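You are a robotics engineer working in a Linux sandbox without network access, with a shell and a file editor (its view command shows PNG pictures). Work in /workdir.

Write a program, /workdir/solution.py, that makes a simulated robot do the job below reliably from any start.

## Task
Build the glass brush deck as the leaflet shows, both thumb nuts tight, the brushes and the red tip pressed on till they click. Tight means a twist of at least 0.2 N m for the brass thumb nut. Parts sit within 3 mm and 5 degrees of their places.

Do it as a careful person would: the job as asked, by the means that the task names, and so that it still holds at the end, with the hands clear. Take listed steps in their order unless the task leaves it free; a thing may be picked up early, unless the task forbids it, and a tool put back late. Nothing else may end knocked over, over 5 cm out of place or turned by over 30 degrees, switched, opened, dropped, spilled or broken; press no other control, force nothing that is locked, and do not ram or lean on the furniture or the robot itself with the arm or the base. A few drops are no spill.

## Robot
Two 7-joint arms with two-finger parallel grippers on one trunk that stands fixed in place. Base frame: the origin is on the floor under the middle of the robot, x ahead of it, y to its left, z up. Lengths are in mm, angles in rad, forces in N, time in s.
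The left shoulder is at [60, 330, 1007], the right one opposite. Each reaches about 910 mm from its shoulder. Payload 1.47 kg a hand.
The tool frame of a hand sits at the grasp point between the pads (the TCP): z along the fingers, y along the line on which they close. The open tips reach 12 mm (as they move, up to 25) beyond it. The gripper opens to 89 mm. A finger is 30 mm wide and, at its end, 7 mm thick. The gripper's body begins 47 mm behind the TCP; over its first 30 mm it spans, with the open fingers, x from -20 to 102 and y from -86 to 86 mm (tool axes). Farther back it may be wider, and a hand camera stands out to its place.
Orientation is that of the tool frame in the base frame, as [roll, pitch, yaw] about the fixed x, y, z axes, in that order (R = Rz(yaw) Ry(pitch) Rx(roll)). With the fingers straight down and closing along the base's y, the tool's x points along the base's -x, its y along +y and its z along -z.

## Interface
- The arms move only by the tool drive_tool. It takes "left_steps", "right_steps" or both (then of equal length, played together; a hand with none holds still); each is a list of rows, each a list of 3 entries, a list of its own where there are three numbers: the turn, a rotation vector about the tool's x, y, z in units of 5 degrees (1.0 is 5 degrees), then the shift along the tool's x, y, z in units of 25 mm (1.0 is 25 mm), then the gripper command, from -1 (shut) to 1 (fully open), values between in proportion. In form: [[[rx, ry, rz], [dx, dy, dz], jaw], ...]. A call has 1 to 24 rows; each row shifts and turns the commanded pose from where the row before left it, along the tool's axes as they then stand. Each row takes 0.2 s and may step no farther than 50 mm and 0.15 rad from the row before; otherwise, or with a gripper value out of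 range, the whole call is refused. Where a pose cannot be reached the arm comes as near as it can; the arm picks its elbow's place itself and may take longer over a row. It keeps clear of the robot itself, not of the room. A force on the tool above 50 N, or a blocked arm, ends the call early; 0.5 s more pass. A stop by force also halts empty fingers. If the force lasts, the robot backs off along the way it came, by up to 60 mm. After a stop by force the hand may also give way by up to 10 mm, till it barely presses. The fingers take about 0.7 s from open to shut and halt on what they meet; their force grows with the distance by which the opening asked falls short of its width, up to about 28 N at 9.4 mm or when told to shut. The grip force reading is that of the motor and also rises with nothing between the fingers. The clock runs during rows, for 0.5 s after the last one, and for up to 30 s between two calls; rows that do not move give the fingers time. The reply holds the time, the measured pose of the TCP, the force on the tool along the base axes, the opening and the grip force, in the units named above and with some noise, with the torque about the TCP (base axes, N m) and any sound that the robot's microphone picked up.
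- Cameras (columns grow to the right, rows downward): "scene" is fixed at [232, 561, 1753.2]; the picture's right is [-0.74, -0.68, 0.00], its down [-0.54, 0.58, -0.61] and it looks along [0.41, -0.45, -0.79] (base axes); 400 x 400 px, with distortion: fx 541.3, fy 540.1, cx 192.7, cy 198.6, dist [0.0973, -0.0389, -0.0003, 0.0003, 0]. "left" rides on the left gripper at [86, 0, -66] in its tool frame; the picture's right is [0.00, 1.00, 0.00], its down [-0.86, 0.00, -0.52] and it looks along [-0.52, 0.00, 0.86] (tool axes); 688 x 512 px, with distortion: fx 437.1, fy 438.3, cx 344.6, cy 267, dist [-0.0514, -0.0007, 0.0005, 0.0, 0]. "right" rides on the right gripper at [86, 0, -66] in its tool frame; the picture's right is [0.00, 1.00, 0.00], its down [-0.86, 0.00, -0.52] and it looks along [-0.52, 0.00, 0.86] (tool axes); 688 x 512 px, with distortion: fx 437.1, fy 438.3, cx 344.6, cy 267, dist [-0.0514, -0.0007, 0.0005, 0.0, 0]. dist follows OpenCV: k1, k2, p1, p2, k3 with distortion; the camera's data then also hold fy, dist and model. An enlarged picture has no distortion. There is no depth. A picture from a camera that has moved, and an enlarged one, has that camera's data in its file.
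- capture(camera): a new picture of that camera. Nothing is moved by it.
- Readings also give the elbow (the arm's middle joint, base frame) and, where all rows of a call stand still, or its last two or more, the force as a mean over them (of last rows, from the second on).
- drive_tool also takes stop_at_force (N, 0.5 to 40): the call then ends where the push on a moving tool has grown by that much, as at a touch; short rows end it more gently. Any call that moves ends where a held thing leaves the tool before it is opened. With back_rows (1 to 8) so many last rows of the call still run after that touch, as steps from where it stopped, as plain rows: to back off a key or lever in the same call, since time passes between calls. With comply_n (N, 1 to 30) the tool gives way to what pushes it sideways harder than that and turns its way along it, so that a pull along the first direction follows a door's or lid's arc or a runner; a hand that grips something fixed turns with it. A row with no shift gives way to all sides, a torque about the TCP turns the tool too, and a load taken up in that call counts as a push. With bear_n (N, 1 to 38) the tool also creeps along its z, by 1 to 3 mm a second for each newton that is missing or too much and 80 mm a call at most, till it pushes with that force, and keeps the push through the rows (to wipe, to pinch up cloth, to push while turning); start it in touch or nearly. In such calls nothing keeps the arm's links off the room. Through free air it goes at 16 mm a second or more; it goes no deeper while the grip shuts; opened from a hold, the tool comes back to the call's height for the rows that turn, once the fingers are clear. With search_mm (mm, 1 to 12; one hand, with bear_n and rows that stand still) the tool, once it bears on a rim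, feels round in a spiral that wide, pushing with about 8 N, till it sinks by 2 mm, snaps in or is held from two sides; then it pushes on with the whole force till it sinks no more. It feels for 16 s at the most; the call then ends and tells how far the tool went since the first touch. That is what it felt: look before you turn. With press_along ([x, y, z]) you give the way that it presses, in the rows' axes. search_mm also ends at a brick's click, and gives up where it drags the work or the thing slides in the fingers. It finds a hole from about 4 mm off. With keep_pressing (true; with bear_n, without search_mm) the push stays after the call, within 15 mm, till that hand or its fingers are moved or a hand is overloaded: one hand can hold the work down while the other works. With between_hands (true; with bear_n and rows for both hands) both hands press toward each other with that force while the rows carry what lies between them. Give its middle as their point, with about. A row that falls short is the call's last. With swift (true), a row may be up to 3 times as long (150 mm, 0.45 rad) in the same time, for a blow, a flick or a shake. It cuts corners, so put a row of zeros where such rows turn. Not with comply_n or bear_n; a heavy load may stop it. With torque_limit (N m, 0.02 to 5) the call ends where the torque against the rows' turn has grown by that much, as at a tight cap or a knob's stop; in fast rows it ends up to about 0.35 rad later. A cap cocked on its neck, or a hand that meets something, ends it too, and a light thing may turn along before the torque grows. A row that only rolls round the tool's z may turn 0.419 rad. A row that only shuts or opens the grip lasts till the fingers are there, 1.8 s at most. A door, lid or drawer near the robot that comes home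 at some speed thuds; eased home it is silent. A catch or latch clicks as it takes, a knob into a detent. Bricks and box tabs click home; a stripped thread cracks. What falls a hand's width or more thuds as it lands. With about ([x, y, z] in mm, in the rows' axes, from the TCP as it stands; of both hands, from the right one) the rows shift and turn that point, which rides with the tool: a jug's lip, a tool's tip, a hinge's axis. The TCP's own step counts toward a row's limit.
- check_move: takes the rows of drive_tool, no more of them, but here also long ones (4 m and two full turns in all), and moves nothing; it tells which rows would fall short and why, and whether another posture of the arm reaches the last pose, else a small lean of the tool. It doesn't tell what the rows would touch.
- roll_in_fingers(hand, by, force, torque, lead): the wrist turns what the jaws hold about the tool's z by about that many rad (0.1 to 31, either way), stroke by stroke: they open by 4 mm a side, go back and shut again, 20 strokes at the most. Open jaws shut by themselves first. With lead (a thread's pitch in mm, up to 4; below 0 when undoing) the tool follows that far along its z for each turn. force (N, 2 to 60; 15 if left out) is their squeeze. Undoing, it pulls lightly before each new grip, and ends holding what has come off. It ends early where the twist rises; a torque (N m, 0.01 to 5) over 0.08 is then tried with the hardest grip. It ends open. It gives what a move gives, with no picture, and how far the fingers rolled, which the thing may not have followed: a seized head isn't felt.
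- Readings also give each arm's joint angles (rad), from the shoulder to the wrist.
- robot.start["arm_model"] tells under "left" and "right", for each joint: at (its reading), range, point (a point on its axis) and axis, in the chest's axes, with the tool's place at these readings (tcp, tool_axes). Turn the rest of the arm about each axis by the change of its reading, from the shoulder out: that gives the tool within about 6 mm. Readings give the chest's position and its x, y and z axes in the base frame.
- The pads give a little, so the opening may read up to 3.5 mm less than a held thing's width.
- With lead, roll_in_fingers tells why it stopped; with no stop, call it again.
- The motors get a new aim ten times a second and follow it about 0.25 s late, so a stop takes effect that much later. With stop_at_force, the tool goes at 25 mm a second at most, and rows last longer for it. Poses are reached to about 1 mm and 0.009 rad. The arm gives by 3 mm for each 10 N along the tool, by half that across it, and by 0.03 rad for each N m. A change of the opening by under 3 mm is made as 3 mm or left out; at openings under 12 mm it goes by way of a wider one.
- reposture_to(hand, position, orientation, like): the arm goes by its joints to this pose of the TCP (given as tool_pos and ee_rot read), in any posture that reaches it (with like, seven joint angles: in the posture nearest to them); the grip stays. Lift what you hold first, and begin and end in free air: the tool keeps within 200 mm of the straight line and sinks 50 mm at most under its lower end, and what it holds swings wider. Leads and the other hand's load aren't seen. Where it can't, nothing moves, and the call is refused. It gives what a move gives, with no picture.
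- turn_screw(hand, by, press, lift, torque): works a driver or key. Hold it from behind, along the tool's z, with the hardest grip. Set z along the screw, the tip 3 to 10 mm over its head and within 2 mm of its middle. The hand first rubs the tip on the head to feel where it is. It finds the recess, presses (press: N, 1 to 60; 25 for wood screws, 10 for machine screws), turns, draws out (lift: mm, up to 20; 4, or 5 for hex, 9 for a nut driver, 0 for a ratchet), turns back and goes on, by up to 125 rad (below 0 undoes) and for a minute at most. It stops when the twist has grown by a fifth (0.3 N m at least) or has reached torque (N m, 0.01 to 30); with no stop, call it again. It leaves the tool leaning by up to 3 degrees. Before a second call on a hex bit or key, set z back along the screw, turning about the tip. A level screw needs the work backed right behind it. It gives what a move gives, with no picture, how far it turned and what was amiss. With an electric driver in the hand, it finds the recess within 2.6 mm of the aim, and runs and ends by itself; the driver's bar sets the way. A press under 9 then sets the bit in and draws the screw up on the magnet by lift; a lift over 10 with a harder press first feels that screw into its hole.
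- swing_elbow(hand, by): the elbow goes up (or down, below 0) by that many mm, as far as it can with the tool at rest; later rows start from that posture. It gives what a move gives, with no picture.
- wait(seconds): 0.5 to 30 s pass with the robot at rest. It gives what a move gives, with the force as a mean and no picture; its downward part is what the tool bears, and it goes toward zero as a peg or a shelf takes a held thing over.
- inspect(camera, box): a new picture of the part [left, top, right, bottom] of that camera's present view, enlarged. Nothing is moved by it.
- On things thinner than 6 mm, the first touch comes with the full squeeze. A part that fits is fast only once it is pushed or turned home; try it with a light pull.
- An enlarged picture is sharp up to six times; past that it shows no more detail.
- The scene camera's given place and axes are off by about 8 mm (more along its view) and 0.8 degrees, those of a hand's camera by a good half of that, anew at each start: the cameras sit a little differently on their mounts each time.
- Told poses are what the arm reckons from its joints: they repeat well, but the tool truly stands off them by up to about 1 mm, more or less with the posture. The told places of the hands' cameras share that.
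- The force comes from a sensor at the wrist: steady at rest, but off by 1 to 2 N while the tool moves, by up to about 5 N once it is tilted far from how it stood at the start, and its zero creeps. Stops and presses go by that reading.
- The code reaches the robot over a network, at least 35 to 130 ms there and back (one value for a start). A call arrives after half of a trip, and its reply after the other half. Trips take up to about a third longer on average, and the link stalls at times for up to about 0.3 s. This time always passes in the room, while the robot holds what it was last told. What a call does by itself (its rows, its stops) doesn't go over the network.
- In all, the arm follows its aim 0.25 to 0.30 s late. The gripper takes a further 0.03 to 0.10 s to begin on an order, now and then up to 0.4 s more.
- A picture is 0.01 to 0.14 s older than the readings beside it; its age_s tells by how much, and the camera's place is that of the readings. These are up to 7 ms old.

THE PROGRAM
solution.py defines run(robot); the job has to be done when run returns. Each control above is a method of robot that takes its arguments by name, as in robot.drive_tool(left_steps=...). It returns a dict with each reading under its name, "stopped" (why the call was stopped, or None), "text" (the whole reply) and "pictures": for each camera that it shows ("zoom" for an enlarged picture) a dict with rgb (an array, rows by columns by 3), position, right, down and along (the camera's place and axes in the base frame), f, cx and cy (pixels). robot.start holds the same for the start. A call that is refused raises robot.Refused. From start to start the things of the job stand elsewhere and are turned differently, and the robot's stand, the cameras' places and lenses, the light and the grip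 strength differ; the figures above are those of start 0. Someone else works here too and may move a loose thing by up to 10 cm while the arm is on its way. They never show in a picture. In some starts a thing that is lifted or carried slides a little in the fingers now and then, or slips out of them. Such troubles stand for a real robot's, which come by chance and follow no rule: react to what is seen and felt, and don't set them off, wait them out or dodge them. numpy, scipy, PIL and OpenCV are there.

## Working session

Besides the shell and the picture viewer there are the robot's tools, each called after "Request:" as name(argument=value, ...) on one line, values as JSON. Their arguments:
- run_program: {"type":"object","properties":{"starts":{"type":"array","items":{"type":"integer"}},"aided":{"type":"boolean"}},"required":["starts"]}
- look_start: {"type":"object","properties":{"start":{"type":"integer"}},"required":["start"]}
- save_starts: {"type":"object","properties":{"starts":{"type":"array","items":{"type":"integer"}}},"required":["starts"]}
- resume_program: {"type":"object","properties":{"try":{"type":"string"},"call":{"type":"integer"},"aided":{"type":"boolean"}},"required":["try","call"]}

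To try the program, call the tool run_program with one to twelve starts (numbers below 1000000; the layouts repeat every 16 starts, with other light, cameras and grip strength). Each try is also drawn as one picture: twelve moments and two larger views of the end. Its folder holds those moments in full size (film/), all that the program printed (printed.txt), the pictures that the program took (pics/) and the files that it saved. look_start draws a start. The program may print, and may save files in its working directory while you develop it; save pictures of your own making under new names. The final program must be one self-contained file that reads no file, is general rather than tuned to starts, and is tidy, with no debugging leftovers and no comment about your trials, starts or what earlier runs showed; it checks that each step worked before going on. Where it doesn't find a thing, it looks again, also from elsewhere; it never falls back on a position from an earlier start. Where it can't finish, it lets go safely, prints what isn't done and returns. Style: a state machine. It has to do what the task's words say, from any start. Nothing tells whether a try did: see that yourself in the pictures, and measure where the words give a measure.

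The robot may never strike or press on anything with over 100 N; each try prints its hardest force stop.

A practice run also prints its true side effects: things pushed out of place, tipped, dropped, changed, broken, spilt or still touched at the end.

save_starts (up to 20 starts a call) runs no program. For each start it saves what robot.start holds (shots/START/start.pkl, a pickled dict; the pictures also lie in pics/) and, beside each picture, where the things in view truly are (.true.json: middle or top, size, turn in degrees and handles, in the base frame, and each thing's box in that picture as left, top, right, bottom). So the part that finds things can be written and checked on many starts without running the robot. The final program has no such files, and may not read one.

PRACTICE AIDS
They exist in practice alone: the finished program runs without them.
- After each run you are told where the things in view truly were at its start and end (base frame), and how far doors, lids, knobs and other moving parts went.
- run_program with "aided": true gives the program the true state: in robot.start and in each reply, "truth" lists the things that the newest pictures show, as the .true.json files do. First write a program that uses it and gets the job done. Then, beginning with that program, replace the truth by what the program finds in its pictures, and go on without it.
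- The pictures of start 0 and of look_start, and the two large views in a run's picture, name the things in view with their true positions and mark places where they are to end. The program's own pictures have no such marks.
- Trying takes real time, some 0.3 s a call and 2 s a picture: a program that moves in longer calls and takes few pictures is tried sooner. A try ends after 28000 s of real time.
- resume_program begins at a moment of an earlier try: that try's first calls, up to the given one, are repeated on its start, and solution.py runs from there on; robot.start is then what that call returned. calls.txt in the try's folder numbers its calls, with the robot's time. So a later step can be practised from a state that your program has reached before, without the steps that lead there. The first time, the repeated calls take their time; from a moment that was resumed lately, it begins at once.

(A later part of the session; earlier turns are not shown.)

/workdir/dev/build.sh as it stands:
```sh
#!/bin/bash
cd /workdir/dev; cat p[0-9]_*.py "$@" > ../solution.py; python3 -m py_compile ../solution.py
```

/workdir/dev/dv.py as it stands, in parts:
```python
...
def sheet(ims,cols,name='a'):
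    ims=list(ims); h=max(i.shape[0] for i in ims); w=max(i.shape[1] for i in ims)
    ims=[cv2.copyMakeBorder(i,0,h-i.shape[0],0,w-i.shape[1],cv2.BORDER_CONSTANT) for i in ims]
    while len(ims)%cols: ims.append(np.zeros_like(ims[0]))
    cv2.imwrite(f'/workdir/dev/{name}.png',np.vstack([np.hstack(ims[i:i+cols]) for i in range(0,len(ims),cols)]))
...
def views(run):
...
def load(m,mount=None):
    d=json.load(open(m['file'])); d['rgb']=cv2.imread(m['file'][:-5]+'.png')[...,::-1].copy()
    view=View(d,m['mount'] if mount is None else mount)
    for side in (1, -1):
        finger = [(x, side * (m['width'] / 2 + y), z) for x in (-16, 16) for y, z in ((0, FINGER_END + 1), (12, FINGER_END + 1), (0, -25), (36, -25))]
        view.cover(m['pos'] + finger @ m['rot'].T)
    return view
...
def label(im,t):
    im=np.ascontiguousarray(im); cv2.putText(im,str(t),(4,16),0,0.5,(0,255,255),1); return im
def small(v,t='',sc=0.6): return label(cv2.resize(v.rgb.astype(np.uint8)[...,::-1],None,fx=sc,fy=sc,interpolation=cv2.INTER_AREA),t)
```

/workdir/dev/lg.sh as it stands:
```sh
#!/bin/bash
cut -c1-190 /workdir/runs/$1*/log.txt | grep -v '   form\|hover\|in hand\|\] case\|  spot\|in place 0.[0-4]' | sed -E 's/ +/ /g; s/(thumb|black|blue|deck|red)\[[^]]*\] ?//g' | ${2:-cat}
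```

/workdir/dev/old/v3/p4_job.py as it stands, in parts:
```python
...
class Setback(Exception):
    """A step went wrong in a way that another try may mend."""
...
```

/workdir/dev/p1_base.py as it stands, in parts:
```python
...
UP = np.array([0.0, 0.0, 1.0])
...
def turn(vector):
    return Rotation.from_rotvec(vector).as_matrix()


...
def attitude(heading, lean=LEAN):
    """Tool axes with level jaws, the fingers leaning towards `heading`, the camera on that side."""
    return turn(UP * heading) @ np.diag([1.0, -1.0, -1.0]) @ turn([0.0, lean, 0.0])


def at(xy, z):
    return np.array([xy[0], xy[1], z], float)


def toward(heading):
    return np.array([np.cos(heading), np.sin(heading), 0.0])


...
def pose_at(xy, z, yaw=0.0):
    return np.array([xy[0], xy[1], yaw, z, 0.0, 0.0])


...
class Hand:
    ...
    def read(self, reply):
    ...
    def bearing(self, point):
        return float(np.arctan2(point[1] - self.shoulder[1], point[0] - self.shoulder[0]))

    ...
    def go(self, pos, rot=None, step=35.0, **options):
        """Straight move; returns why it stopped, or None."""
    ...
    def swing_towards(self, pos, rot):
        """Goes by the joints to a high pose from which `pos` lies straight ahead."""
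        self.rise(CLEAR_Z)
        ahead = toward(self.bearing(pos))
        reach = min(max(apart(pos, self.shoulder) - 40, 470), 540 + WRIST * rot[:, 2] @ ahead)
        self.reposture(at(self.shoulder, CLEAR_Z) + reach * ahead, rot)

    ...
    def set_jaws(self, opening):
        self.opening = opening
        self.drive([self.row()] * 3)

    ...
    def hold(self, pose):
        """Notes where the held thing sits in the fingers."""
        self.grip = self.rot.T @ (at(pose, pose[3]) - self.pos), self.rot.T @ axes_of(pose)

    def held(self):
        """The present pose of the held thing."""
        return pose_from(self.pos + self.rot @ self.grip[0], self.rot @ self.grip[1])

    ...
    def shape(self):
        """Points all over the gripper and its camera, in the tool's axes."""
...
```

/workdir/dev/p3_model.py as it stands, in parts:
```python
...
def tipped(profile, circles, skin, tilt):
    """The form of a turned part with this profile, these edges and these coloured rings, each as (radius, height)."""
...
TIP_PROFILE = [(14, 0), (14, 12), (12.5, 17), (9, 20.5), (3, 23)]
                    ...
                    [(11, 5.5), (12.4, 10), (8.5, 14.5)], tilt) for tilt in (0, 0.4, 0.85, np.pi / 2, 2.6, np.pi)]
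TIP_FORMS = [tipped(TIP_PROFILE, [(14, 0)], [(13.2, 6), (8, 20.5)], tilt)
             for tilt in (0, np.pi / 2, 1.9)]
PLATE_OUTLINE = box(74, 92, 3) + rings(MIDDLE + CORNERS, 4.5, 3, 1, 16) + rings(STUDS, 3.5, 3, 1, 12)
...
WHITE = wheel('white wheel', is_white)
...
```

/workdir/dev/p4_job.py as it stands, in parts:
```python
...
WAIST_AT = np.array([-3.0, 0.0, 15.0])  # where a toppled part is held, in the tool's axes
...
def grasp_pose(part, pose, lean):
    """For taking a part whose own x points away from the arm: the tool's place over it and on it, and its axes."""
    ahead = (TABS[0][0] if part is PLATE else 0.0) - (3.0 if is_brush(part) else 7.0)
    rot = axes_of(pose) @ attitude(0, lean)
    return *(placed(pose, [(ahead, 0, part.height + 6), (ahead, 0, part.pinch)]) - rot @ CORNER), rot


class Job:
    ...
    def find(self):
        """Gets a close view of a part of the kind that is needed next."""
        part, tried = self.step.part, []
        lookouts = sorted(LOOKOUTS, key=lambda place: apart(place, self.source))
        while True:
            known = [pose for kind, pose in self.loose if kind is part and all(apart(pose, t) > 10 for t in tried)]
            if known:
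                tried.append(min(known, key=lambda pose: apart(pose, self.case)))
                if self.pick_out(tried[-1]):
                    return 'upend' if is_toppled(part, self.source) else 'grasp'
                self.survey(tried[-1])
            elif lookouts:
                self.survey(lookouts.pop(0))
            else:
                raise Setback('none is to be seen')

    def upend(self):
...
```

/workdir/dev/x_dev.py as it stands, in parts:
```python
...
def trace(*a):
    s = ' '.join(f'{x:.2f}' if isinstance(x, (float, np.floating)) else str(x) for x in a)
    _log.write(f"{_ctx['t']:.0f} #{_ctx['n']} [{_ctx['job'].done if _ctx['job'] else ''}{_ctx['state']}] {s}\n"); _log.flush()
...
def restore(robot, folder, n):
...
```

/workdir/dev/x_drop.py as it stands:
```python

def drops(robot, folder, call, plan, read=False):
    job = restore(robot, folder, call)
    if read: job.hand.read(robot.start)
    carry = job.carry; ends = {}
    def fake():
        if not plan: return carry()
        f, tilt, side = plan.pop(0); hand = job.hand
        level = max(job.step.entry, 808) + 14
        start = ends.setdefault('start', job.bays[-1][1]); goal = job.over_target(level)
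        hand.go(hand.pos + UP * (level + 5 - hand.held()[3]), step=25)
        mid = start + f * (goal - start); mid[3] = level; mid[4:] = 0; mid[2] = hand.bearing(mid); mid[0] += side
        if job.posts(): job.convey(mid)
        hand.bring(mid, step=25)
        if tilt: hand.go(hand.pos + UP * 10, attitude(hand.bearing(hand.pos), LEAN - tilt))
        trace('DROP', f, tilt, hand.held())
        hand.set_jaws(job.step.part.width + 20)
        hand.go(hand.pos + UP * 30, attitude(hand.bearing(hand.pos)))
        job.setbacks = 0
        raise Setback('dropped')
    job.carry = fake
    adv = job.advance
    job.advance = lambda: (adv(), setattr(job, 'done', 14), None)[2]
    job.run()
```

```bash
cd /workdir/dev; python3 - <<'E'
s=open('p3_model.py').read()
s=s.replace("""TIP_FORMS = [tipped(TIP_PROFILE, [(14, 0)], [(13.2, 6), (8, 20.5)], tilt)
             for tilt in (0, np.pi / 2, 1.9)]""","""TIP_FORMS = [tipped(TIP_PROFILE, [(14, 0 if tilt else 12)], [(13.2, 6), (8, 20.5)], tilt)
             for tilt in (0, np.pi / 2, 1.9, 2.5, np.pi)]""")
open('p3_model.py','w').write(s)
s=open('x_drop.py').read()
s=s.replace("hand.go(hand.pos + UP * 10, attitude","hand.go(hand.pos + UP * (10 if tilt > 0 else 50), attitude")
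open('x_drop.py','w').write(s)
E
cat > x23.py <<'E'
def run(robot):
    drops(robot, '030_start25', 112, [(0.92, 0, 0), (0.2, -1.35, 40), (0.85, 0, 20), (0.3, -1.1, 40), (0.55, 0, 0)])
E
./build.sh x_dev.py x_drop.py x23.py
```

```text
(no output)
```

Request:
resume_program(try="030_start25", call=112)

```text
start 25: the program ran to its end; ended at 531 s after 207 calls; force stops 0; side effects: none; picture: runs/046_start25/film.png
truly, at the start (base frame, mm): brush deck case middle [712.0, -47.0, 774.0], turned -96.0 degrees; orange drive wheel middle [663.0, 293.0, 758.0], turned -92.0 degrees; white drive wheel middle [666.0, 382.0, 758.0], turned -92.0 degrees; white drive wheel middle [661.0, 204.0, 758.0], turned -92.0 degrees; white drive wheel middle [588.0, 340.0, 758.0], turned -92.0 degrees; white drive wheel middle [585.0, 251.0, 758.0], turned -92.0 degrees; deck plate middle [783.0, 289.0, 767.0], turned -92.0 degrees; tall black glass brush middle [729.0, -264.0, 814.0], turned -87.0 degrees; short blue glass brush middle [647.0, -225.0, 799.0], turned -87.0 degrees; short blue glass brush middle [651.0, -313.0, 799.0], turned -87.0 degrees; short blue glass brush middle [655.0, -401.0, 799.0], turned -87.0 degrees; short blue glass brush middle [733.0, -354.0, 799.0], turned -87.0 degrees; red brush tip middle [571.0, -317.0, 760.0], turned -87.0 degrees; brass thumb nut middle [568.0, -247.0, 756.0], turned -87.0 degrees; brass thumb nut middle [574.0, -386.0, 756.0], turned -87.0 degrees; brush board middle [706.0, -310.0, 753.0], turned -87.0 degrees
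truly, at the end (base frame, mm): brush deck case middle [712.0, -47.0, 774.0], turned -96.0 degrees; orange drive wheel middle [712.0, -47.0, 768.0], turned -118.0 degrees; white drive wheel middle [666.0, 382.0, 758.0], turned -92.0 degrees; white drive wheel middle [759.0, -9.0, 768.0], turned -105.0 degrees; white drive wheel middle [749.0, -94.0, 768.0], turned -24.0 degrees; white drive wheel middle [675.0, 0.0, 768.0], turned -108.0 degrees; deck plate middle [783.0, 289.0, 767.0], turned -92.0 degrees; tall black glass brush middle [729.0, -264.0, 814.0], turned -87.0 degrees; short blue glass brush middle [647.0, -225.0, 799.0], turned -87.0 degrees; short blue glass brush middle [651.0, -313.0, 799.0], turned -87.0 degrees; short blue glass brush middle [655.0, -401.0, 799.0], turned -87.0 degrees; short blue glass brush middle [733.0, -354.0, 799.0], turned -87.0 degrees; red brush tip middle [571.0, -317.0, 760.0], turned -87.0 degrees; brass thumb nut middle [568.0, -247.0, 756.0], turned -87.0 degrees; brass thumb nut middle [574.0, -386.0, 756.0], turned -87.0 degrees; brush board middle [706.0, -310.0, 753.0], turned -87.0 degrees
truly, parts that move: brown carton left bottom flap turns from 90 (shut) to 0 (open) degrees: 0 at the start, 0 to 0 on the way, 0 at the end; brown carton left wall turns from 90 (shut) to 0 (open) degrees: 2 at the start, 2 to 2 on the way, 2 at the end
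white wheel, carry: dropped
white wheel, carry: dropped
white wheel, carry: dropped
white wheel, carry: dropped
white wheel, carry: dropped
```

```bash
cd /workdir/dev; ./lg.sh 046 "head -70" | cut -c1-150
```

```text
152 #118 [3find] rough [588.63 338.67 0. 748.43 0. 0. ]
152 #118 [3find] picked 0.90 [588.65 338.8 0. 747.91 0. 0. ]
167 #130 [3carry] DROP 0.92 0 [737.2 -59.79 -0.52 822.34 -0. -0.01]
170 #132 [3carry] SETBACK dropped
182 #143 [3recover] survey [731.5 -55.8] white[667. 380. 748.] white[728. -55. 781.]T1.0
200 #150 [3find] rough [729.31 -56.27 -0.49 781.61 0.54 0.83]
200 #150 [3upend] side grasp -17.56 [728.06 -57.1 798.52] [ 0.42 -0.16 -0.89] 1.45 2
214 #155 [3upend] upend [ 0.14 -0.1 0.08] 57.70
214 #155 [3upend] bay 54.46 [606.18 338.59 768.87] [ 0.91 0.02 -0.41]
226 #160 [3upend] set down [ 0.02 -0.79 2.53] 57.70 [0.4 0. 0.3]
230 #164 [3upend] survey [606.18 338.59] white[666. 380. 752.] white[617. 338. 760.]T3.1
244 #170 [3find] rough [617.1 338.55 0.16 747.94 -0. 0.01]
244 #170 [3find] picked 0.89 [617.08 338.59 0.16 748.21 0.01 0.01]
244 #170 [3grasp] free side 25.80 [617.08 338.59 0.22 748. 0. 0. ] 0.55
264 #180 [3carry] DROP 0.20 -1.35 [692.9 248.52 -0.12 909.75 -0.17 -1.34]
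269 #182 [3carry] SETBACK dropped
285 #194 [3recover] survey [653.9 253.6] white[667. 378. 752.] white[688. 255. 759.]T0.2
300 #200 [3find] rough [688.88 254.64 -3.13 753.94 -0.01 -0.21]
300 #200 [3find] picked 0.87 [688.92 254.72 -3.13 754.38 -0. -0.22]
300 #200 [3grasp] free side 25.74 [688.92 254.72 -0.32 754.38 -0. -0.22] 0.55
318 #209 [3carry] DROP 0.85 0 [745.66 -29.26 -0.5 821.6 -0. 0. ]
320 #211 [3carry] SETBACK dropped
334 #222 [3recover] survey [739.3 -25.5] white[667. 378. 752.] white[742. -28. 785.]T0.7
356 #229 [3find] rough [743.57 -28.83 -2.37 784.46 0.5 -0.55]
356 #229 [3upend] side grasp -21.75 [736.58 -27.09 810.79] [ 0.25 -0.41 -0.88] 0.95 3
375 #234 [3upend] upend [ 0.92 -0.01 0.31] 55.90
375 #234 [3upend] bay 54.72 [608.19 338.62 771.17] [ 0.81 0.01 -0.58]
388 #239 [3upend] set down [-0.59 0.68 2.93] 55.10 [0.4 0. 0.2]
393 #243 [3upend] survey [608.19 338.62] white[629. 338. 761.]T3.1 white[666. 380. 760.]T3.1
409 #249 [3find] rough [629.42 338.06 0.18 747.63 -0. 0. ]
409 #249 [3find] picked 0.89 [629.43 338.14 0.18 747.92 0. -0. ]
428 #259 [3carry] DROP 0.30 -1.10 [706.98 203.07 -0.2 900.51 -0.21 -1.07]
429 #260 [3carry] !! left [669.1 211. 911.3] 41.60 {'heard': 'thud'}
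432 #261 [3carry] SETBACK dropped
444 #271 [3recover] survey [669.7 211.2] white[667. 378. 753.] white[688. 215. 758.]T0.2
462 #277 [3find] rough [688.15 214.5 2.98 753.72 -0.01 -0.22]
462 #277 [3find] picked 0.82 [688.18 214.59 2.98 754.11 -0. -0.22]
478 #287 [3carry] DROP 0.55 0 [678.4 100.42 -0.35 822.06 -0. -0. ]
481 #289 [3carry] SETBACK dropped
492 #299 [3recover] survey [670.9 103.7] white[667. 378. 753.] white[676. 93. 743.]
508 #305 [3find] rough [675.92 93.14 -1.19 739.72 0. 0.01]
508 #305 [3find] picked 0.82 [675.93 93.07 -1.19 740. 0. 0. ]
527 #315 [3insert] lower [751.16 -94.46 -0.55 758.32 0. -0. ] 758 [0. 0.1 2.3]
531 #319 [3release] in place 0.84 [-0.52 -0.3 ] 1.13 [200.59 203.39 197.62]
```

```bash
cd /workdir/dev; python3 - <<'E'
s=open('x_drop.py').read()
s=s.replace("""        if tilt: hand.go(""","""        if tilt > 2:
            b = hand.bearing(hand.pos); hand.go(hand.pos + UP * 60)
            hand.go(hand.pos, attitude(b, 1.2)); hand.go(hand.pos, hand.aim @ turn(UP * 1.5 * np.sign(hand.shoulder[1]))); hand.go(hand.pos, hand.aim @ turn(UP * 1.5 * np.sign(hand.shoulder[1])))
            hand.go(hand.pos, turn(-(tilt - 1.745) * toward(b + np.pi / 2)) @ hand.aim)
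        elif tilt: hand.go(""")
s=s.replace("""        hand.go(hand.pos + UP * 30, attitude(hand.bearing(hand.pos)))
""","""        if tilt > 2: hand.go(hand.pos + UP * 60); hand.swing_towards(hand.pos, attitude(hand.bearing(hand.pos))); hand.go(at(mid, 900))
        else: hand.go(hand.pos + UP * 30, attitude(hand.bearing(hand.pos)))
""")
open('x_drop.py','w').write(s)
E
cat > x23.py <<'E'
def run(robot):
    drops(robot, '030_start25', 112, [(0.1, 2.3, 30), (0.15, 2.4, 30), (0.1, 2.2, 30)])
E
./build.sh x_dev.py x_drop.py x23.py
```

```text
(no output)
```

Request:
resume_program(try="030_start25", call=112)

```text
start 25: the program ran to its end; ended at 2699 s after 516 calls; force stops 0; side effects: gb wheel1 on the floor; gb wheel3 on the floor; picture: runs/047_start25/film.png
truly, at the start (base frame, mm): brush deck case middle [712.0, -47.0, 774.0], turned -96.0 degrees; orange drive wheel middle [663.0, 293.0, 758.0], turned -92.0 degrees; white drive wheel middle [666.0, 382.0, 758.0], turned -92.0 degrees; white drive wheel middle [661.0, 204.0, 758.0], turned -92.0 degrees; white drive wheel middle [588.0, 340.0, 758.0], turned -92.0 degrees; white drive wheel middle [585.0, 251.0, 758.0], turned -92.0 degrees; deck plate middle [783.0, 289.0, 767.0], turned -92.0 degrees; tall black glass brush middle [729.0, -264.0, 814.0], turned -87.0 degrees; short blue glass brush middle [647.0, -225.0, 799.0], turned -87.0 degrees; short blue glass brush middle [651.0, -313.0, 799.0], turned -87.0 degrees; short blue glass brush middle [655.0, -401.0, 799.0], turned -87.0 degrees; short blue glass brush middle [733.0, -354.0, 799.0], turned -87.0 degrees; red brush tip middle [571.0, -317.0, 760.0], turned -87.0 degrees; brass thumb nut middle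 [568.0, -247.0, 756.0], turned -87.0 degrees; brass thumb nut middle [574.0, -386.0, 756.0], turned -87.0 degrees; brush board middle [706.0, -310.0, 753.0], turned -87.0 degrees
truly, at the end (base frame, mm): brush deck case middle [712.0, -47.0, 774.0], turned -96.0 degrees; orange drive wheel middle [712.0, -47.0, 768.0], turned -118.0 degrees; white drive wheel middle [365.0, -71.0, 28.0], turned -127.0 degrees; white drive wheel middle [759.0, -9.0, 768.0], turned -105.0 degrees; white drive wheel middle [675.0, 0.0, 768.0], turned -108.0 degrees; deck plate middle [783.0, 289.0, 767.0], turned -92.0 degrees; tall black glass brush middle [729.0, -264.0, 814.0], turned -87.0 degrees; short blue glass brush middle [647.0, -225.0, 799.0], turned -87.0 degrees; short blue glass brush middle [651.0, -313.0, 799.0], turned -87.0 degrees; short blue glass brush middle [655.0, -401.0, 799.0], turned -87.0 degrees; short blue glass brush middle [733.0, -354.0, 799.0], turned -87.0 degrees; red brush tip middle [571.0, -317.0, 760.0], turned -87.0 degrees; brass thumb nut middle [568.0, -247.0, 756.0], turned -87.0 degrees; brass thumb nut middle [574.0, -386.0, 756.0], turned -87.0 degrees; brush board middle [706.0, -310.0, 753.0], turned -87.0 degrees; drive wheel board middle [713.0, 291.0, 748.0], turned -92.0 degrees
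white wheel, carry: dropped
white wheel, carry: dropped
white wheel, find: none is to be seen
white wheel, find: none is to be seen
white wheel, find: none is to be seen
white wheel, find: none is to be seen
white wheel, find: none is to be seen
not done: white wheel
not done: white wheel
not done: deck plate
not done: thumb nut
not done: thumb nut
not done: tall black brush
not done: red tip
not done: short blue brush
not done: short blue brush
not done: short blue brush
not done: short blue brush
```

```bash
cd /workdir/dev; ./lg.sh 047 "head -70" | cut -c1-150
```

```text
152 #118 [3find] rough [588.59 338.87 0. 748.4 0. 0. ]
152 #118 [3find] picked 0.93 [588.63 338.96 0. 748.16 0.01 0. ]
173 #132 [3carry] DROP 0.10 2.30 [662.89 298.24 -2.9 943.33 0.12 -2.29]
174 #133 [3carry] !! left [628. 297.1 922.2] 41.60 {'heard': 'thud'}
176 #134 [3carry] !! left [627.7 297. 981.9] 41.60 {'heard': 'thud'}
182 #137 [3carry] SETBACK dropped
195 #147 [3recover] survey [635.2 295.3] white[666. 379. 752.]
212 #153 [3find] rough [667.01 380.89 -1.12 747.75 -0. 0. ]
212 #153 [3find] picked 0.92 [667.02 380.88 -1.12 747.91 0. 0. ]
242 #168 [3carry] DROP 0.15 2.40 [668.36 275.99 -2.93 945.88 0.03 -2.39]
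243 #169 [3carry] !! left [636.2 276.3 921.6] 41.60 {'heard': 'thud'}
244 #170 [3carry] !! left [636.3 276.3 980.9] 41.60 {'heard': 'thud, thud'}
250 #173 [3carry] SETBACK dropped
263 #183 [3recover] survey [643.4 273.8]
275 #185 [3find] survey [600 240]
288 #187 [3find] survey [720 240]
300 #189 [3find] survey [600 360]
313 #191 [3find] survey [720 360]
325 #193 [3find] survey [600 120]
337 #195 [3find] survey [720 120] white[679. 50. 786.]T1.8
362 #203 [3find] survey [678.93 50.04]
375 #205 [3find] survey [840 240]
390 #207 [3find] survey [600 480]
402 #209 [3find] survey [840 360]
415 #211 [3find] survey [720 480]
429 #213 [3find] survey [840 120] white[784. 61. 835.]T1.3
453 #221 [3find] survey [784.43 61.09]
466 #223 [3find] survey [600 0]
478 #225 [3find] survey [720 0]
492 #227 [3find] survey [840 480]
506 #229 [3find] survey [840 0]
522 #233 [3find] survey [ 600 -120]
533 #235 [3find] survey [ 720 -120]
543 #237 [3find] survey [ 840 -120] white[894. -44. 780.]T1.4
575 #248 [3find] survey [894.03 -43.58]
588 #250 [3find] survey [ 600 -240]
599 #252 [3find] survey [ 720 -240]
613 #254 [3find] survey [ 840 -240]
626 #256 [3find] survey [ 600 -360]
637 #258 [3find] survey [ 720 -360]
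648 #260 [3find] survey [ 840 -360]
662 #262 [3find] survey [ 600 -480]
672 #264 [3find] survey [ 720 -480]
684 #266 [3find] survey [ 840 -480]
684 #266 [3find] SETBACK none is to be seen
709 #277 [3recover] survey [ 800.8 -472.9]
720 #279 [3find] survey [ 840 -480]
731 #281 [3find] survey [ 720 -480]
742 #283 [3find] survey [ 840 -360]
754 #285 [3find] survey [ 720 -360]
766 #287 [3find] survey [ 600 -480]
779 #289 [3find] survey [ 600 -360]
794 #291 [3find] survey [ 840 -240]
807 #293 [3find] survey [ 720 -240]
821 #295 [3find] survey [ 600 -240]
834 #297 [3find] survey [ 840 -120] white[894. -43. 779.]T1.4
868 #308 [3find] survey [894.05 -43.13]
880 #310 [3find] survey [ 720 -120]
894 #312 [3find] survey [ 600 -120]
910 #316 [3find] survey [840 0]
923 #318 [3find] survey [720 0]
936 #320 [3find] survey [600 0]
952 #322 [3find] survey [840 120] white[784. 61. 835.]T1.3
974 #330 [3find] survey [783.94 61.2 ]
988 #332 [3find] survey [720 120] white[679. 50. 784.]T1.8
1012 #340 [3find] survey [679.29 49.93]
1023 #342 [3find] survey [600 120]
1034 #344 [3find] survey [840 240]
1047 #346 [3find] survey [720 240]
1059 #348 [3find] survey [600 240]
```

```bash
cd /workdir/dev; cat > x25.py <<'E'
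def run(robot):
    job = restore(robot, '030_start25', 112)
    job.find(); hand = job.hand; src = job.source; b = hand.bearing(src)
    job.bays.append((WHITE, pose_at(src, 748, b))); job.bays.append((WHITE, pose_at((661, 204), 748, -0.2)))
    rot = attitude(b, -0.3); hand.opening = 75
    pos = at(src, 752) - rot @ WAIST_AT; pos[2] += 749.5 - np.min(pos[2] + hand.shape() @ rot[2])
    hand.swing_towards(pos, rot); hand.go(pos + UP * 40); hand.go(pos); hand.set_jaws(0)
    hand.go(pos + UP * 90); hand.go(pos + (60, -50, 90), attitude(b, 1.5)); hand.go(at(hand.pos, 748 + 47), stop_at_force=4)
    hand.set_jaws(75); hand.go(hand.pos + UP * 80)
    job.fallen.add(WHITE.name); job.state = 'recover'; job.setbacks = 1
    adv = job.advance
    job.advance = lambda: (adv(), setattr(job, 'done', 14), None)[2]
    job.run()
E
python3 - <<'E'
s=open('p4_job.py').read()
s=s.replace("""            else:
                raise Setback('none is to be seen')""","""            else:
                self.setbacks += 2
                raise Setback('none is to be seen')""")
open('p4_job.py','w').write(s)
E
./build.sh x_dev.py x25.py
```

```text
(no output)
```

Request:
resume_program(try="030_start25", call=112)

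```text
start 25: the program ran to its end; ended at 225 s after 48 calls; force stops 0; side effects: none; picture: runs/048_start25/film.png
truly, at the start (base frame, mm): brush deck case middle [712.0, -47.0, 774.0], turned -96.0 degrees; orange drive wheel middle [663.0, 293.0, 758.0], turned -92.0 degrees; white drive wheel middle [666.0, 382.0, 758.0], turned -92.0 degrees; white drive wheel middle [661.0, 204.0, 758.0], turned -92.0 degrees; white drive wheel middle [588.0, 340.0, 758.0], turned -92.0 degrees; white drive wheel middle [585.0, 251.0, 758.0], turned -92.0 degrees; deck plate middle [783.0, 289.0, 767.0], turned -92.0 degrees; tall black glass brush middle [729.0, -264.0, 814.0], turned -87.0 degrees; short blue glass brush middle [647.0, -225.0, 799.0], turned -87.0 degrees; short blue glass brush middle [651.0, -313.0, 799.0], turned -87.0 degrees; short blue glass brush middle [655.0, -401.0, 799.0], turned -87.0 degrees; short blue glass brush middle [733.0, -354.0, 799.0], turned -87.0 degrees; red brush tip middle [571.0, -317.0, 760.0], turned -87.0 degrees; brass thumb nut middle [568.0, -247.0, 756.0], turned -87.0 degrees; brass thumb nut middle [574.0, -386.0, 756.0], turned -87.0 degrees; brush board middle [706.0, -310.0, 753.0], turned -87.0 degrees
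truly, at the end (base frame, mm): brush deck case middle [712.0, -47.0, 774.0], turned -96.0 degrees; orange drive wheel middle [712.0, -47.0, 768.0], turned -118.0 degrees; white drive wheel middle [666.0, 382.0, 758.0], turned -92.0 degrees; white drive wheel middle [759.0, -9.0, 768.0], turned -105.0 degrees; white drive wheel middle [749.0, -94.0, 768.0], turned -115.0 degrees; white drive wheel middle [675.0, 0.0, 768.0], turned -108.0 degrees; deck plate middle [783.0, 289.0, 767.0], turned -92.0 degrees; tall black glass brush middle [729.0, -264.0, 814.0], turned -87.0 degrees; short blue glass brush middle [647.0, -225.0, 799.0], turned -87.0 degrees; short blue glass brush middle [651.0, -313.0, 799.0], turned -87.0 degrees; short blue glass brush middle [655.0, -401.0, 799.0], turned -87.0 degrees; short blue glass brush middle [733.0, -354.0, 799.0], turned -87.0 degrees; red brush tip middle [571.0, -317.0, 760.0], turned -87.0 degrees; brass thumb nut middle [568.0, -247.0, 756.0], turned -87.0 degrees; brass thumb nut middle [574.0, -386.0, 756.0], turned -87.0 degrees; brush board middle [706.0, -310.0, 753.0], turned -87.0 degrees
```

```bash
cd /workdir/dev; ./lg.sh 048 "head -40" | cut -c1-150
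```

```text
152 #118 [3] rough [588.48 338.73 0. 748.57 0. 0. ]
152 #118 [3] picked 0.90 [588.56 338.75 0. 748.98 0.02 -0. ]
185 #138 [3recover] survey [655. 290.] white[667. 379. 752.] white[685. 293. 757.]T0.2
199 #144 [3find] rough [685.1 292.99 -2.58 753.03 -0.01 -0.2 ]
199 #144 [3find] picked 0.87 [685.11 293.02 -2.58 753.34 -0. -0.21]
222 #156 [3insert] lower [750.52 -94.14 -0.55 758.13 -0. -0. ] 758 [ 0.8 -0.5 2.4]
225 #160 [3release] in place 0.83 [-0.65 -0.14] 1.30 [204.66 207.39 201.2 ]
```

```bash
cd /workdir/dev; cat ../runs/048_start25/joints.txt | sed -n 8,22p; ls ../runs/048_start25/film; python3 - <<'E'
from dv import *
fs=sorted(glob.glob('/workdir/runs/048_start25/film/*.png'))
ims=[label(cv2.resize(cv2.imread(f)[40:240,60:260],None,fx=2,fy=2,interpolation=cv2.INTER_CUBIC),os.path.basename(f)) for f in fs[2:6]]
vs=[m for m in views('048_start25') if m['n'] in (144,)]
sheet(ims+[small(load(m),m['n'],0.58) for m in vs],3)
E
```

```text
120 3 - left 533 338 1004 0.02 -0.06 0.25 0.05 1.59 -0.01 1.61 0.01
121 3 - left 595 339 818 0.02 -0.02 0.62 0.00 1.58 -0.00 1.25 0.00
122 3 - left 597 339 778 0.02 -0.02 0.69 0.00 1.59 -0.00 1.16 0.00
123 3 - left 600 339 785 0.02 -0.02 0.68 0.00 1.59 -0.00 1.16 0.00
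124 3 - left 592 339 862 0.02 -0.02 0.55 0.01 1.56 0.00 1.33 0.00
125 3 - left 656 289 868 0.02 0.43 0.93 -0.33 2.23 0.22 -1.44 0.26
126 3 - left 655 289 798 0.02 0.39 1.16 -0.28 2.08 0.26 -1.51 0.27
127 3 - left 655 290 798 0.02 0.39 1.16 -0.28 2.08 0.26 -1.51 0.27
128 3 - left 655 290 878 0.01 0.42 0.89 -0.32 2.26 0.20 -1.43 0.24
129 3 recover left 655 290 878 0.02 0.42 0.89 -0.32 2.25 0.20 -1.43 0.24
130 3 recover left 654 290 938 0.01 0.45 0.69 -0.35 2.35 0.17 -1.33 0.20
131 3 recover left 709 -69 848 -0.55 0.59 0.82 -0.05 1.41 0.08 0.37 -0.05
133 3 recover left 708 -68 908 -0.55 0.59 0.73 -0.05 1.39 0.07 0.48 -0.04
135 3 recover left 678 -28 1006 -0.52 0.58 0.46 -0.07 1.54 0.05 0.59 -0.03
137 3 recover left 615 293 996 -0.07 0.35 -0.05 -0.29 2.23 -0.03 0.41 0.02
00_146s.png
01_154s.png
02_154s.png
03_162s.png
04_171s.png
05_182s.png
06_182s.png
07_195s.png
08_207s.png
09_219s.png
10_219s.png
11_225s.png
```

View /workdir/dev/a.png

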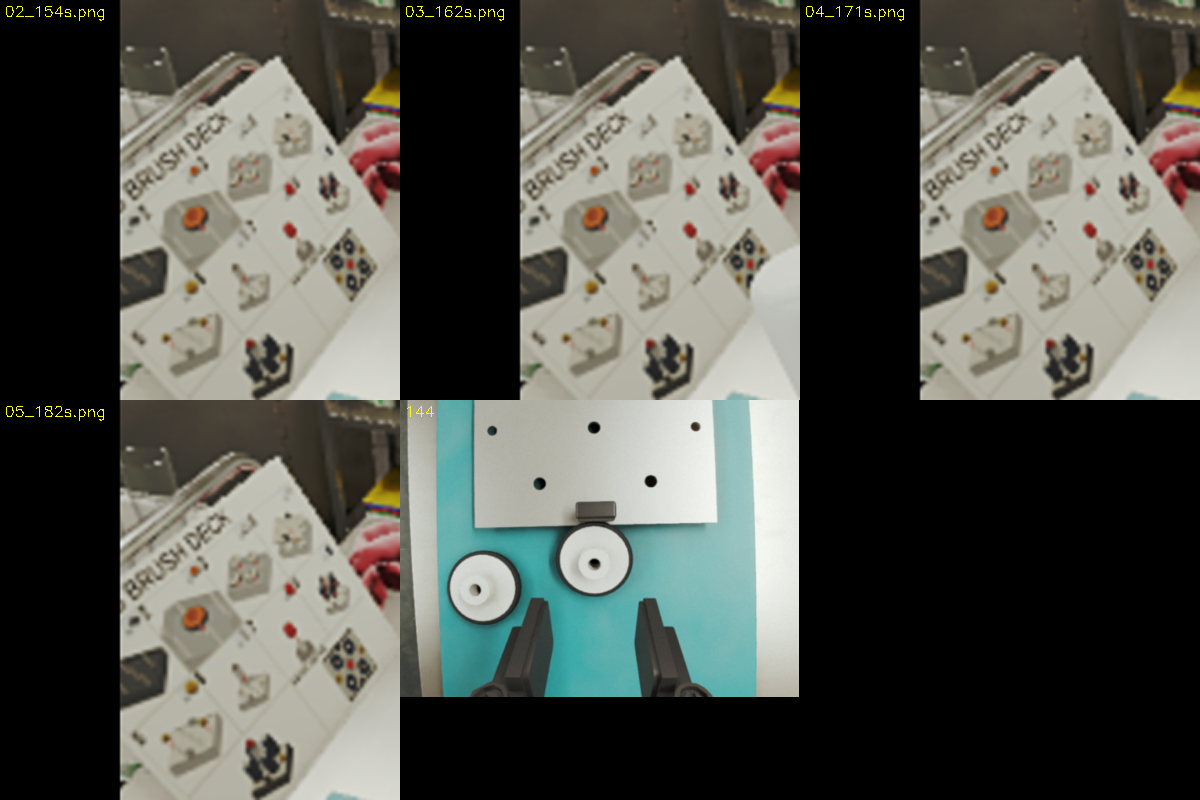

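```bash
cd /workdir/dev; cat > x25.py <<'E'
def run(robot):
    job = restore(robot, '030_start25', 112)
    job.find(); hand = job.hand; src = job.source; b = 0.0
    job.bays.append((WHITE, pose_at(src, 748, b))); job.bays.append((WHITE, pose_at((661, 204), 748, -0.2)))
    above, pos, rot = grasp_pose(WHITE, pose_at(src, 748, b), 1.1)
    hand.go(above, rot); hand.go(pos); hand.set_jaws(0); hand.hold(pose_at(src, 748, b))
    hand.go(pos + (40, -30, 150), attitude(b, 1.6))
    for _ in range(2): hand.go(hand.pos, hand.aim @ turn(UP * np.pi / 2))
    hand.go(np.array([572., 310, hand.pos[2]])); hand.go(at(hand.pos, 782), stop_at_force=4)
    trace('DROP', hand.held(), hand.pos)
    hand.set_jaws(50); hand.go(hand.pos + UP * 200); hand.grip = None
    hand.swing_towards(src, attitude(0)); hand.go(np.array([600., 310, 900]))
    job.fallen.add(WHITE.name); job.state = 'recover'; job.setbacks = 1
    adv = job.advance
    job.advance = lambda: (adv(), setattr(job, 'done', 14), None)[2]
    job.run()
E
./build.sh x_dev.py x25.py
```

```text
(no output)
```

Request:
resume_program(try="030_start25", call=112)

```text
start 25: the program ran to its end; ended at 238 s after 54 calls; force stops 0; side effects: none; picture: runs/049_start25/film.png
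truly, at the start (base frame, mm): brush deck case middle [712.0, -47.0, 774.0], turned -96.0 degrees; orange drive wheel middle [663.0, 293.0, 758.0], turned -92.0 degrees; white drive wheel middle [666.0, 382.0, 758.0], turned -92.0 degrees; white drive wheel middle [661.0, 204.0, 758.0], turned -92.0 degrees; white drive wheel middle [588.0, 340.0, 758.0], turned -92.0 degrees; white drive wheel middle [585.0, 251.0, 758.0], turned -92.0 degrees; deck plate middle [783.0, 289.0, 767.0], turned -92.0 degrees; tall black glass brush middle [729.0, -264.0, 814.0], turned -87.0 degrees; short blue glass brush middle [647.0, -225.0, 799.0], turned -87.0 degrees; short blue glass brush middle [651.0, -313.0, 799.0], turned -87.0 degrees; short blue glass brush middle [655.0, -401.0, 799.0], turned -87.0 degrees; short blue glass brush middle [733.0, -354.0, 799.0], turned -87.0 degrees; red brush tip middle [571.0, -317.0, 760.0], turned -87.0 degrees; brass thumb nut middle [568.0, -247.0, 756.0], turned -87.0 degrees; brass thumb nut middle [574.0, -386.0, 756.0], turned -87.0 degrees; brush board middle [706.0, -310.0, 753.0], turned -87.0 degrees
truly, at the end (base frame, mm): brush deck case middle [712.0, -47.0, 774.0], turned -96.0 degrees; orange drive wheel middle [712.0, -47.0, 768.0], turned -118.0 degrees; white drive wheel middle [666.0, 382.0, 758.0], turned -92.0 degrees; white drive wheel middle [759.0, -9.0, 768.0], turned -105.0 degrees; white drive wheel middle [750.0, -93.0, 768.0], turned -69.0 degrees; white drive wheel middle [675.0, 0.0, 768.0], turned -108.0 degrees; deck plate middle [783.0, 289.0, 767.0], turned -92.0 degrees; tall black glass brush middle [729.0, -264.0, 814.0], turned -87.0 degrees; short blue glass brush middle [647.0,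 -225.0, 799.0], turned -87.0 degrees; short blue glass brush middle [651.0, -313.0, 799.0], turned -87.0 degrees; short blue glass brush middle [655.0, -401.0, 799.0], turned -87.0 degrees; short blue glass brush middle [733.0, -354.0, 799.0], turned -87.0 degrees; red brush tip middle [571.0, -317.0, 760.0], turned -87.0 degrees; brass thumb nut middle [568.0, -247.0, 756.0], turned -87.0 degrees; brass thumb nut middle [574.0, -386.0, 756.0], turned -87.0 degrees; brush board middle [706.0, -310.0, 753.0], turned -87.0 degrees
```

```bash
cd /workdir/dev; ./lg.sh 049 "head -40" | cut -c1-150
```

```text
152 #118 [3] rough [588.74 338.66 0. 748.45 0. 0. ]
152 #118 [3] picked 0.93 [588.73 338.73 0. 748.24 0.01 -0. ]
158 #122 [3] !! left [605.4 310.1 929.8] 0.00 {'stopped': 'stopped in row 6 (left hand): the held thing left the tool; the commanded pose is now the m
172 #126 [3] DROP [606.72 308.81 3.13 806.05 -0.01 -2.7 ] [571. 309.8 783.3]
195 #141 [3recover] survey [600.5 309.8] white[666. 380. 751.] white[603. 285. 760.]T3.1
209 #147 [3find] rough [602.88 285.5 -0.66 748.23 0. -0. ]
209 #147 [3find] picked 0.90 [602.91 285.52 -0.66 748.36 0.01 -0.01]
233 #161 [3insert] lower [751.07 -94.39 -0.55 758.56 -0. -0.01] 758 [-1. 0.6 3.1]
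238 #166 [3release] in place 0.83 [ 0.38 -0.15] 0.87 [208.18 210.96 204.88]
```

```bash
cd /workdir/dev; sed -i "s/'030_start25', 112/'030_start25', 93/; s/(40, -30, 150)/(0, 0, 70)); hand.go(pos + (20, -10, 150)/; s/572., 310/572., 235/; s/600., 310/600., 235/" x25.py; ./build.sh x_dev.py x25.py
```

```text
(no output)
```

Request:
resume_program(try="030_start25", call=93)

```text
start 25: the program ran to its end; ended at 317 s after 92 calls; force stops 0; side effects: none; picture: runs/050_start25/film.png
truly, at the start (base frame, mm): brush deck case middle [712.0, -47.0, 774.0], turned -96.0 degrees; orange drive wheel middle [663.0, 293.0, 758.0], turned -92.0 degrees; white drive wheel middle [666.0, 382.0, 758.0], turned -92.0 degrees; white drive wheel middle [661.0, 204.0, 758.0], turned -92.0 degrees; white drive wheel middle [588.0, 340.0, 758.0], turned -92.0 degrees; white drive wheel middle [585.0, 251.0, 758.0], turned -92.0 degrees; deck plate middle [783.0, 289.0, 767.0], turned -92.0 degrees; tall black glass brush middle [729.0, -264.0, 814.0], turned -87.0 degrees; short blue glass brush middle [647.0, -225.0, 799.0], turned -87.0 degrees; short blue glass brush middle [651.0, -313.0, 799.0], turned -87.0 degrees; short blue glass brush middle [655.0, -401.0, 799.0], turned -87.0 degrees; short blue glass brush middle [733.0, -354.0, 799.0], turned -87.0 degrees; red brush tip middle [571.0, -317.0, 760.0], turned -87.0 degrees; brass thumb nut middle [568.0, -247.0, 756.0], turned -87.0 degrees; brass thumb nut middle [574.0, -386.0, 756.0], turned -87.0 degrees; brush board middle [706.0, -310.0, 753.0], turned -87.0 degrees
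truly, at the end (base frame, mm): brush deck case middle [712.0, -47.0, 774.0], turned -96.0 degrees; orange drive wheel middle [712.0, -47.0, 768.0], turned -118.0 degrees; white drive wheel middle [666.0, 382.0, 758.0], turned -92.0 degrees; white drive wheel middle [759.0, -9.0, 768.0], turned -105.0 degrees; white drive wheel middle [588.0, 340.0, 758.0], turned -92.0 degrees; white drive wheel middle [675.0, 0.0, 768.0], turned 32.0 degrees; deck plate middle [783.0, 289.0, 767.0], turned -92.0 degrees; tall black glass brush middle [729.0, -264.0, 814.0], turned -87.0 degrees; short blue glass brush middle [647.0, -225.0, 799.0], turned -87.0 degrees; short blue glass brush middle [651.0, -313.0, 799.0], turned -87.0 degrees; short blue glass brush middle [655.0, -401.0, 799.0], turned -87.0 degrees; short blue glass brush middle [733.0, -354.0, 799.0], turned -87.0 degrees; red brush tip middle [571.0, -317.0, 760.0], turned -87.0 degrees; brass thumb nut middle [568.0, -247.0, 756.0], turned -87.0 degrees; brass thumb nut middle [574.0, -386.0, 756.0], turned -87.0 degrees; drive wheel board middle [713.0, 291.0, 748.0], turned -92.0 degrees
```

```bash
cd /workdir/dev; ./lg.sh 050 "head -40" | cut -c1-150
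```

```text
130 #99 [2] rough [585.78 249.92 0. 748.56 0. 0. ]
130 #99 [2] picked 0.92 [585.81 249.99 0. 748.28 0.01 0. ]
152 #108 [2] DROP [608.14 235.48 -3.13 805.78 0.02 -2.71] [572.5 235.4 781.9]
174 #123 [2recover] survey [600.1 234.6] white[589. 337. 752.] white[666. 378. 752.] white[615. 230. 772.]T3.1
189 #129 [2find] rough [615.56 229.65 0.49 767.94 0.76 -3.04]
189 #129 [2upend] side grasp -17.93 [623.96 227.97 778.38] [-0.38 0.07 -0.92] 2.75 303
210 #134 [2upend] upend [-0.26 -0.57 -0.18] 55.60
210 #134 [2upend] bay 57.79 [658.8 206.56 768.87] [ 0.89 -0.19 -0.41]
221 #139 [2upend] set down [ 0.1 -0.36 18.23] 55.60 [0.3 0.2 0.4]
225 #143 [2upend] survey [658.8 206.56] white[590. 336. 752.] white[667. 377. 752.] white[665. 196. 781.]T1.6
241 #149 [2find] rough [665.71 196.23 -0.31 778.2 0.35 1.54]
241 #149 [2upend] side grasp -7.15 [674.71 195.56 792.58] [-0.15 -0.06 -0.99] 1.45 37
258 #154 [2upend] upend [-0.21 0.14 -0.48] 57.70
258 #154 [2upend] bay 58.01 [658.8 206.56 768.87] [ 0.89 -0.19 -0.41]
269 #159 [2upend] set down [0.4 0.54 2.53] 57.70 [ 0.8 -0.3 0.2]
273 #163 [2upend] survey [658.8 206.56] white[667. 378. 752.] white[590. 336. 752.] white[671. 205. 751.]
290 #169 [2find] rough [670.95 204.55 -0.83 747.98 -0. 0.01]
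290 #169 [2find] picked 0.91 [670.99 204.55 -0.83 748.1 0. -0. ]
313 #181 [2insert] lower [675.76 -1.94 -0.49 758.02 -0. -0. ] 758 [0.2 0.3 2.7]
317 #185 [2release] in place 0.78 [0.18 0.39] 0.49 [203.64 205.72 200.42]
```

```bash
cd /workdir/dev; cat > x23.py <<'E'
def run(robot):
    drops(robot, '030_start25', 182, [(0.9, 0, 10), (0.75, 0.0, 0), (0.0, 1.0, 15), (0.8, 0.8, 0), (0.5, 0, 0), (0.1, 0.9, 5)])
E
sed -i 's/hand.go(hand.pos + UP \* (10 if tilt > 0 else 50), attitude(hand.bearing(hand.pos), LEAN - tilt))/hand.go(hand.pos + UP * (0 if tilt > 0 else 20), attitude(hand.bearing(hand.pos), LEAN - tilt))/' x_drop.py
python3 - <<'E'
s=open('/workdir/dev/x23.py').read()
s=s.replace("(0.0, 1.0, 15), (0.8, 0.8, 0), (0.5, 0, 0), (0.1, 0.9, 5)","(0.1, -0.9, 10), (0.8, -0.9, 0), (0.5, 0, 0), (0.3, -1.1, 5)")
open('/workdir/dev/x23.py','w').write(s)
E
sed -i 's/(thumb|black|blue|deck|red)/(black|blue|deck)/' lg.sh
./build.sh x_dev.py x_drop.py x23.py
```

```text
(no output)
```

Request:
resume_program(try="030_start25", call=182)

```text
start 25: the program ran to its end; ended at 643 s after 235 calls; force stops 2, the hardest at 50 N; side effects: none; picture: runs/051_start25/film.png
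truly, at the start (base frame, mm): brush deck case middle [712.0, -47.0, 774.0], turned -96.0 degrees; orange drive wheel middle [663.0, 293.0, 758.0], turned -92.0 degrees; white drive wheel middle [666.0, 382.0, 758.0], turned -92.0 degrees; white drive wheel middle [661.0, 204.0, 758.0], turned -92.0 degrees; white drive wheel middle [588.0, 340.0, 758.0], turned -92.0 degrees; white drive wheel middle [585.0, 251.0, 758.0], turned -92.0 degrees; deck plate middle [783.0, 289.0, 767.0], turned -92.0 degrees; tall black glass brush middle [729.0, -264.0, 814.0], turned -87.0 degrees; short blue glass brush middle [647.0, -225.0, 799.0], turned -87.0 degrees; short blue glass brush middle [651.0, -313.0, 799.0], turned -87.0 degrees; short blue glass brush middle [655.0, -401.0, 799.0], turned -87.0 degrees; short blue glass brush middle [733.0, -354.0, 799.0], turned -87.0 degrees; red brush tip middle [571.0, -317.0, 760.0], turned -87.0 degrees; brass thumb nut middle [568.0, -247.0, 756.0], turned -87.0 degrees; brass thumb nut middle [574.0, -386.0, 756.0], turned -87.0 degrees; brush board middle [706.0, -310.0, 753.0], turned -87.0 degrees
truly, at the end (base frame, mm): brush deck case middle [712.0, -47.0, 774.0], turned -96.0 degrees; orange drive wheel middle [712.0, -47.0, 768.0], turned -118.0 degrees; white drive wheel middle [759.0, -9.0, 768.0], turned -101.0 degrees; white drive wheel middle [750.0, -94.0, 768.0], turned -125.0 degrees; white drive wheel middle [675.0, 0.0, 768.0], turned -111.0 degrees; deck plate middle [711.0, -48.0, 789.0], turned -96.0 degrees; tall black glass brush middle [729.0, -264.0, 814.0], turned -87.0 degrees; short blue glass brush middle [647.0, -225.0, 799.0], turned -87.0 degrees; short blue glass brush middle [651.0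, -313.0, 799.0], turned -87.0 degrees; short blue glass brush middle [655.0, -401.0, 799.0], turned -87.0 degrees; short blue glass brush middle [733.0, -354.0, 799.0], turned -87.0 degrees; red brush tip middle [571.0, -316.0, 760.0], turned -87.0 degrees; brass thumb nut middle [671.0, -156.0, 747.0], turned -6.0 degrees; brass thumb nut middle [574.0, -386.0, 756.0], turned -87.0 degrees; brush board middle [706.0, -310.0, 753.0], turned -87.0 degrees; drive wheel board middle [713.0, 291.0, 748.0], turned -92.0 degrees
thumb nut, carry: dropped
thumb nut, carry: dropped
thumb nut, grasp: the arm falls short
thumb nut, grasp: the arm falls short
thumb nut, grasp: the arm was stopped on its way
thumb nut, grasp: the arm was stopped on its way
thumb nut, grasp: the arm falls short
not done: thumb nut
not done: thumb nut
not done: tall black brush
not done: red tip
not done: short blue brush
not done: short blue brush
not done: short blue brush
not done: short blue brush
```

```bash
cd /workdir/dev; ./lg.sh 051 "head -64" | cut -c1-150
```

```text
240 #189 [6find] rough [ 566.69 -245.91 0. 747.72 0. 0. ]
240 #189 [6find] picked 0.99 [ 566.67 -245.94 0. 748.29 0. 0. ]
254 #201 [6carry] DROP 0.90 0 [ 700.95 -137.17 0.3 821.82 0. -0. ]
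256 #203 [6carry] SETBACK dropped
265 #213 [6recover] survey [ 693.7 -140.9] thumb[ 573. -385. 748.] thumb[ 696. -170. 753.]
280 #221 [6find] rough [ 695.69 -167.68 -1.43 760.27 2.72 0.18]
280 #221 [6upend] side grasp -27.04 [ 695.51 -165.71 773.11] [ 0.07 -0.21 -0.98] 3.35 59
297 #230 [6upend] upend [ 0.39 -0.69 -0.11] 26.80
297 #230 [6upend] bay 56.65 [ 564.37 -247.98 768.87] [ 0.9 0.15 -0.41]
313 #235 [6upend] set down [0.43 0.08 3.03] 26.50 [-0.6 1.1 0.6]
318 #239 [6upend] survey [ 564.37 -247.98] thumb[ 573. -385. 749.] thumb[ 593. -244. 761.]T3.1
329 #245 [6find] rough [ 592.7 -243.54 -2.56 763.99 3.09 0.38]
329 #245 [6upend] side grasp -27.07 [ 587.21 -241.49 778.38] [ 0.18 -0.09 -0.98] 2.95 210
346 #250 [6upend] upend [-0.31 0.69 -0.28] 26.50
346 #250 [6upend] bay 57.96 [ 564.37 -247.98 768.87] [ 0.9 0.15 -0.41]
362 #255 [6upend] set down [ 0.23 -0.02 5.93] 24.70 [-0.5 0.5 -1.1]
367 #259 [6upend] survey [ 564.37 -247.98] thumb[ 573. -385. 749.] thumb[ 574. -244. 766.]T1.5
382 #265 [6find] rough [ 573.65 -245.12 0.32 757.3 -0.24 1.55]
382 #265 [6upend] side grasp -16.14 [ 579.62 -246.65 779.2 ] [ 0.44 0.21 -0.87] 2.05 39
395 #270 [6upend] upend [-0.02 1.25 0.4 ] 26.50
395 #270 [6upend] bay 58.05 [ 564.37 -247.98 768.87] [ 0.9 0.15 -0.41]
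408 #275 [6upend] set down [-0.17 -0.22 3.53] 24.70 [-0.9 1. -1. ]
413 #279 [6upend] survey [ 564.37 -247.98] thumb[ 573. -385. 749.] thumb[ 567. -246. 749.]
425 #285 [6find] rough [ 567.93 -246.19 0. 747.39 -0.01 -0.01]
425 #285 [6find] picked 1.00 [ 567.83 -246. 0. 747.31 0. 0. ]
443 #298 [6carry] DROP 0.75 0.00 [ 669.13 -155.55 0.28 822.73 0. -0. ]
446 #300 [6carry] SETBACK dropped
455 #310 [6recover] survey [ 661.6 -159.3] thumb[ 573. -385. 749.] thumb[ 669. -157. 741.]
468 #316 [6find] rough [ 669.96 -155.59 -0.1 739.91 0.01 -0.04]
468 #316 [6find] picked 0.95 [ 669.34 -155.65 0. 740.08 0. 0. ]
468 #316 [6grasp] free side 10.23 [ 669.34 -155.65 -0.92 740. 0. 0. ] 0.55
481 #321 [6grasp] !! right [ 671.9 -147.8 804. ] 45.20 {'stopped': 'stopped in row 2 (right hand): the arm was blocked (hand on something outside); th
483 #323 [6grasp] SETBACK the arm falls short
497 #335 [6recover] survey [ 671.9 -148.6] thumb[ 573. -385. 749.] thumb[ 669. -158. 744.]T0.2
511 #341 [6find] rough [ 669.52 -156.5 -0. 740.94 -0.06 -0.03]
511 #341 [6find] picked 0.94 [ 669.06 -155.52 0. 741.45 0. 0. ]
511 #341 [6grasp] free side 10.23 [ 669.06 -155.52 -0.92 740. 0. 0. ] 0.55
525 #346 [6grasp] !! right [ 671.4 -147.6 804.2] 45.50 {'stopped': 'stopped in row 2 (right hand): the arm was blocked (hand on something outside); th
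527 #348 [6grasp] SETBACK the arm falls short
540 #360 [6recover] survey [ 671.2 -148.4] thumb[ 573. -385. 749.] thumb[ 667. -156. 743.]T0.2
552 #366 [6find] rough [ 670.44 -156.06 0.06 739.92 -0.02 -0.08]
552 #366 [6find] picked 0.95 [ 669.22 -155.65 0. 740.29 0. 0. ]
552 #366 [6grasp] free side 10.23 [ 669.22 -155.65 -0.92 740. 0. 0. ] 0.55
562 #369 [6grasp] !! right [ 666.1 -149.9 809.5] 43.90 {'stopped': 'stopped in row 6 (right hand): the force on the tool passed its limit at 50 N (the
562 #369 [6grasp] SETBACK the arm was stopped on its way
572 #379 [6recover] survey [ 666.1 -149.9] thumb[ 573. -385. 749.] thumb[ 669. -158. 742.]T0.1
583 #385 [6find] rough [ 668.86 -156.59 -0.01 740.24 -0.07 0.02]
583 #385 [6find] picked 0.95 [ 669.07 -155.53 0. 740.77 0. 0. ]
583 #385 [6grasp] free side 10.23 [ 669.07 -155.53 -0.92 740. 0. 0. ] 0.55
593 #388 [6grasp] !! right [ 665.6 -149.9 809.3] 43.90 {'stopped': 'stopped in row 6 (right hand): the force on the tool passed its limit at 50 N (the
593 #388 [6grasp] SETBACK the arm was stopped on its way
604 #398 [6recover] survey [ 665.6 -149.9] thumb[ 573. -385. 749.] thumb[ 669. -157. 743.]T0.1
616 #404 [6find] rough [ 669.61 -155.64 -0.11 740.48 -0.01 -0.03]
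616 #404 [6find] picked 0.92 [ 669.19 -155.57 0. 740.67 0. 0. ]
616 #404 [6grasp] free side 10.23 [ 669.19 -155.57 -0.92 740. 0. 0. ] 0.55
631 #409 [6grasp] !! right [ 671.7 -147.2 803.8] 45.50 {'stopped': 'stopped in row 2 (right hand): the arm was blocked (hand on something outside); th
633 #411 [6grasp] SETBACK the arm falls short
```

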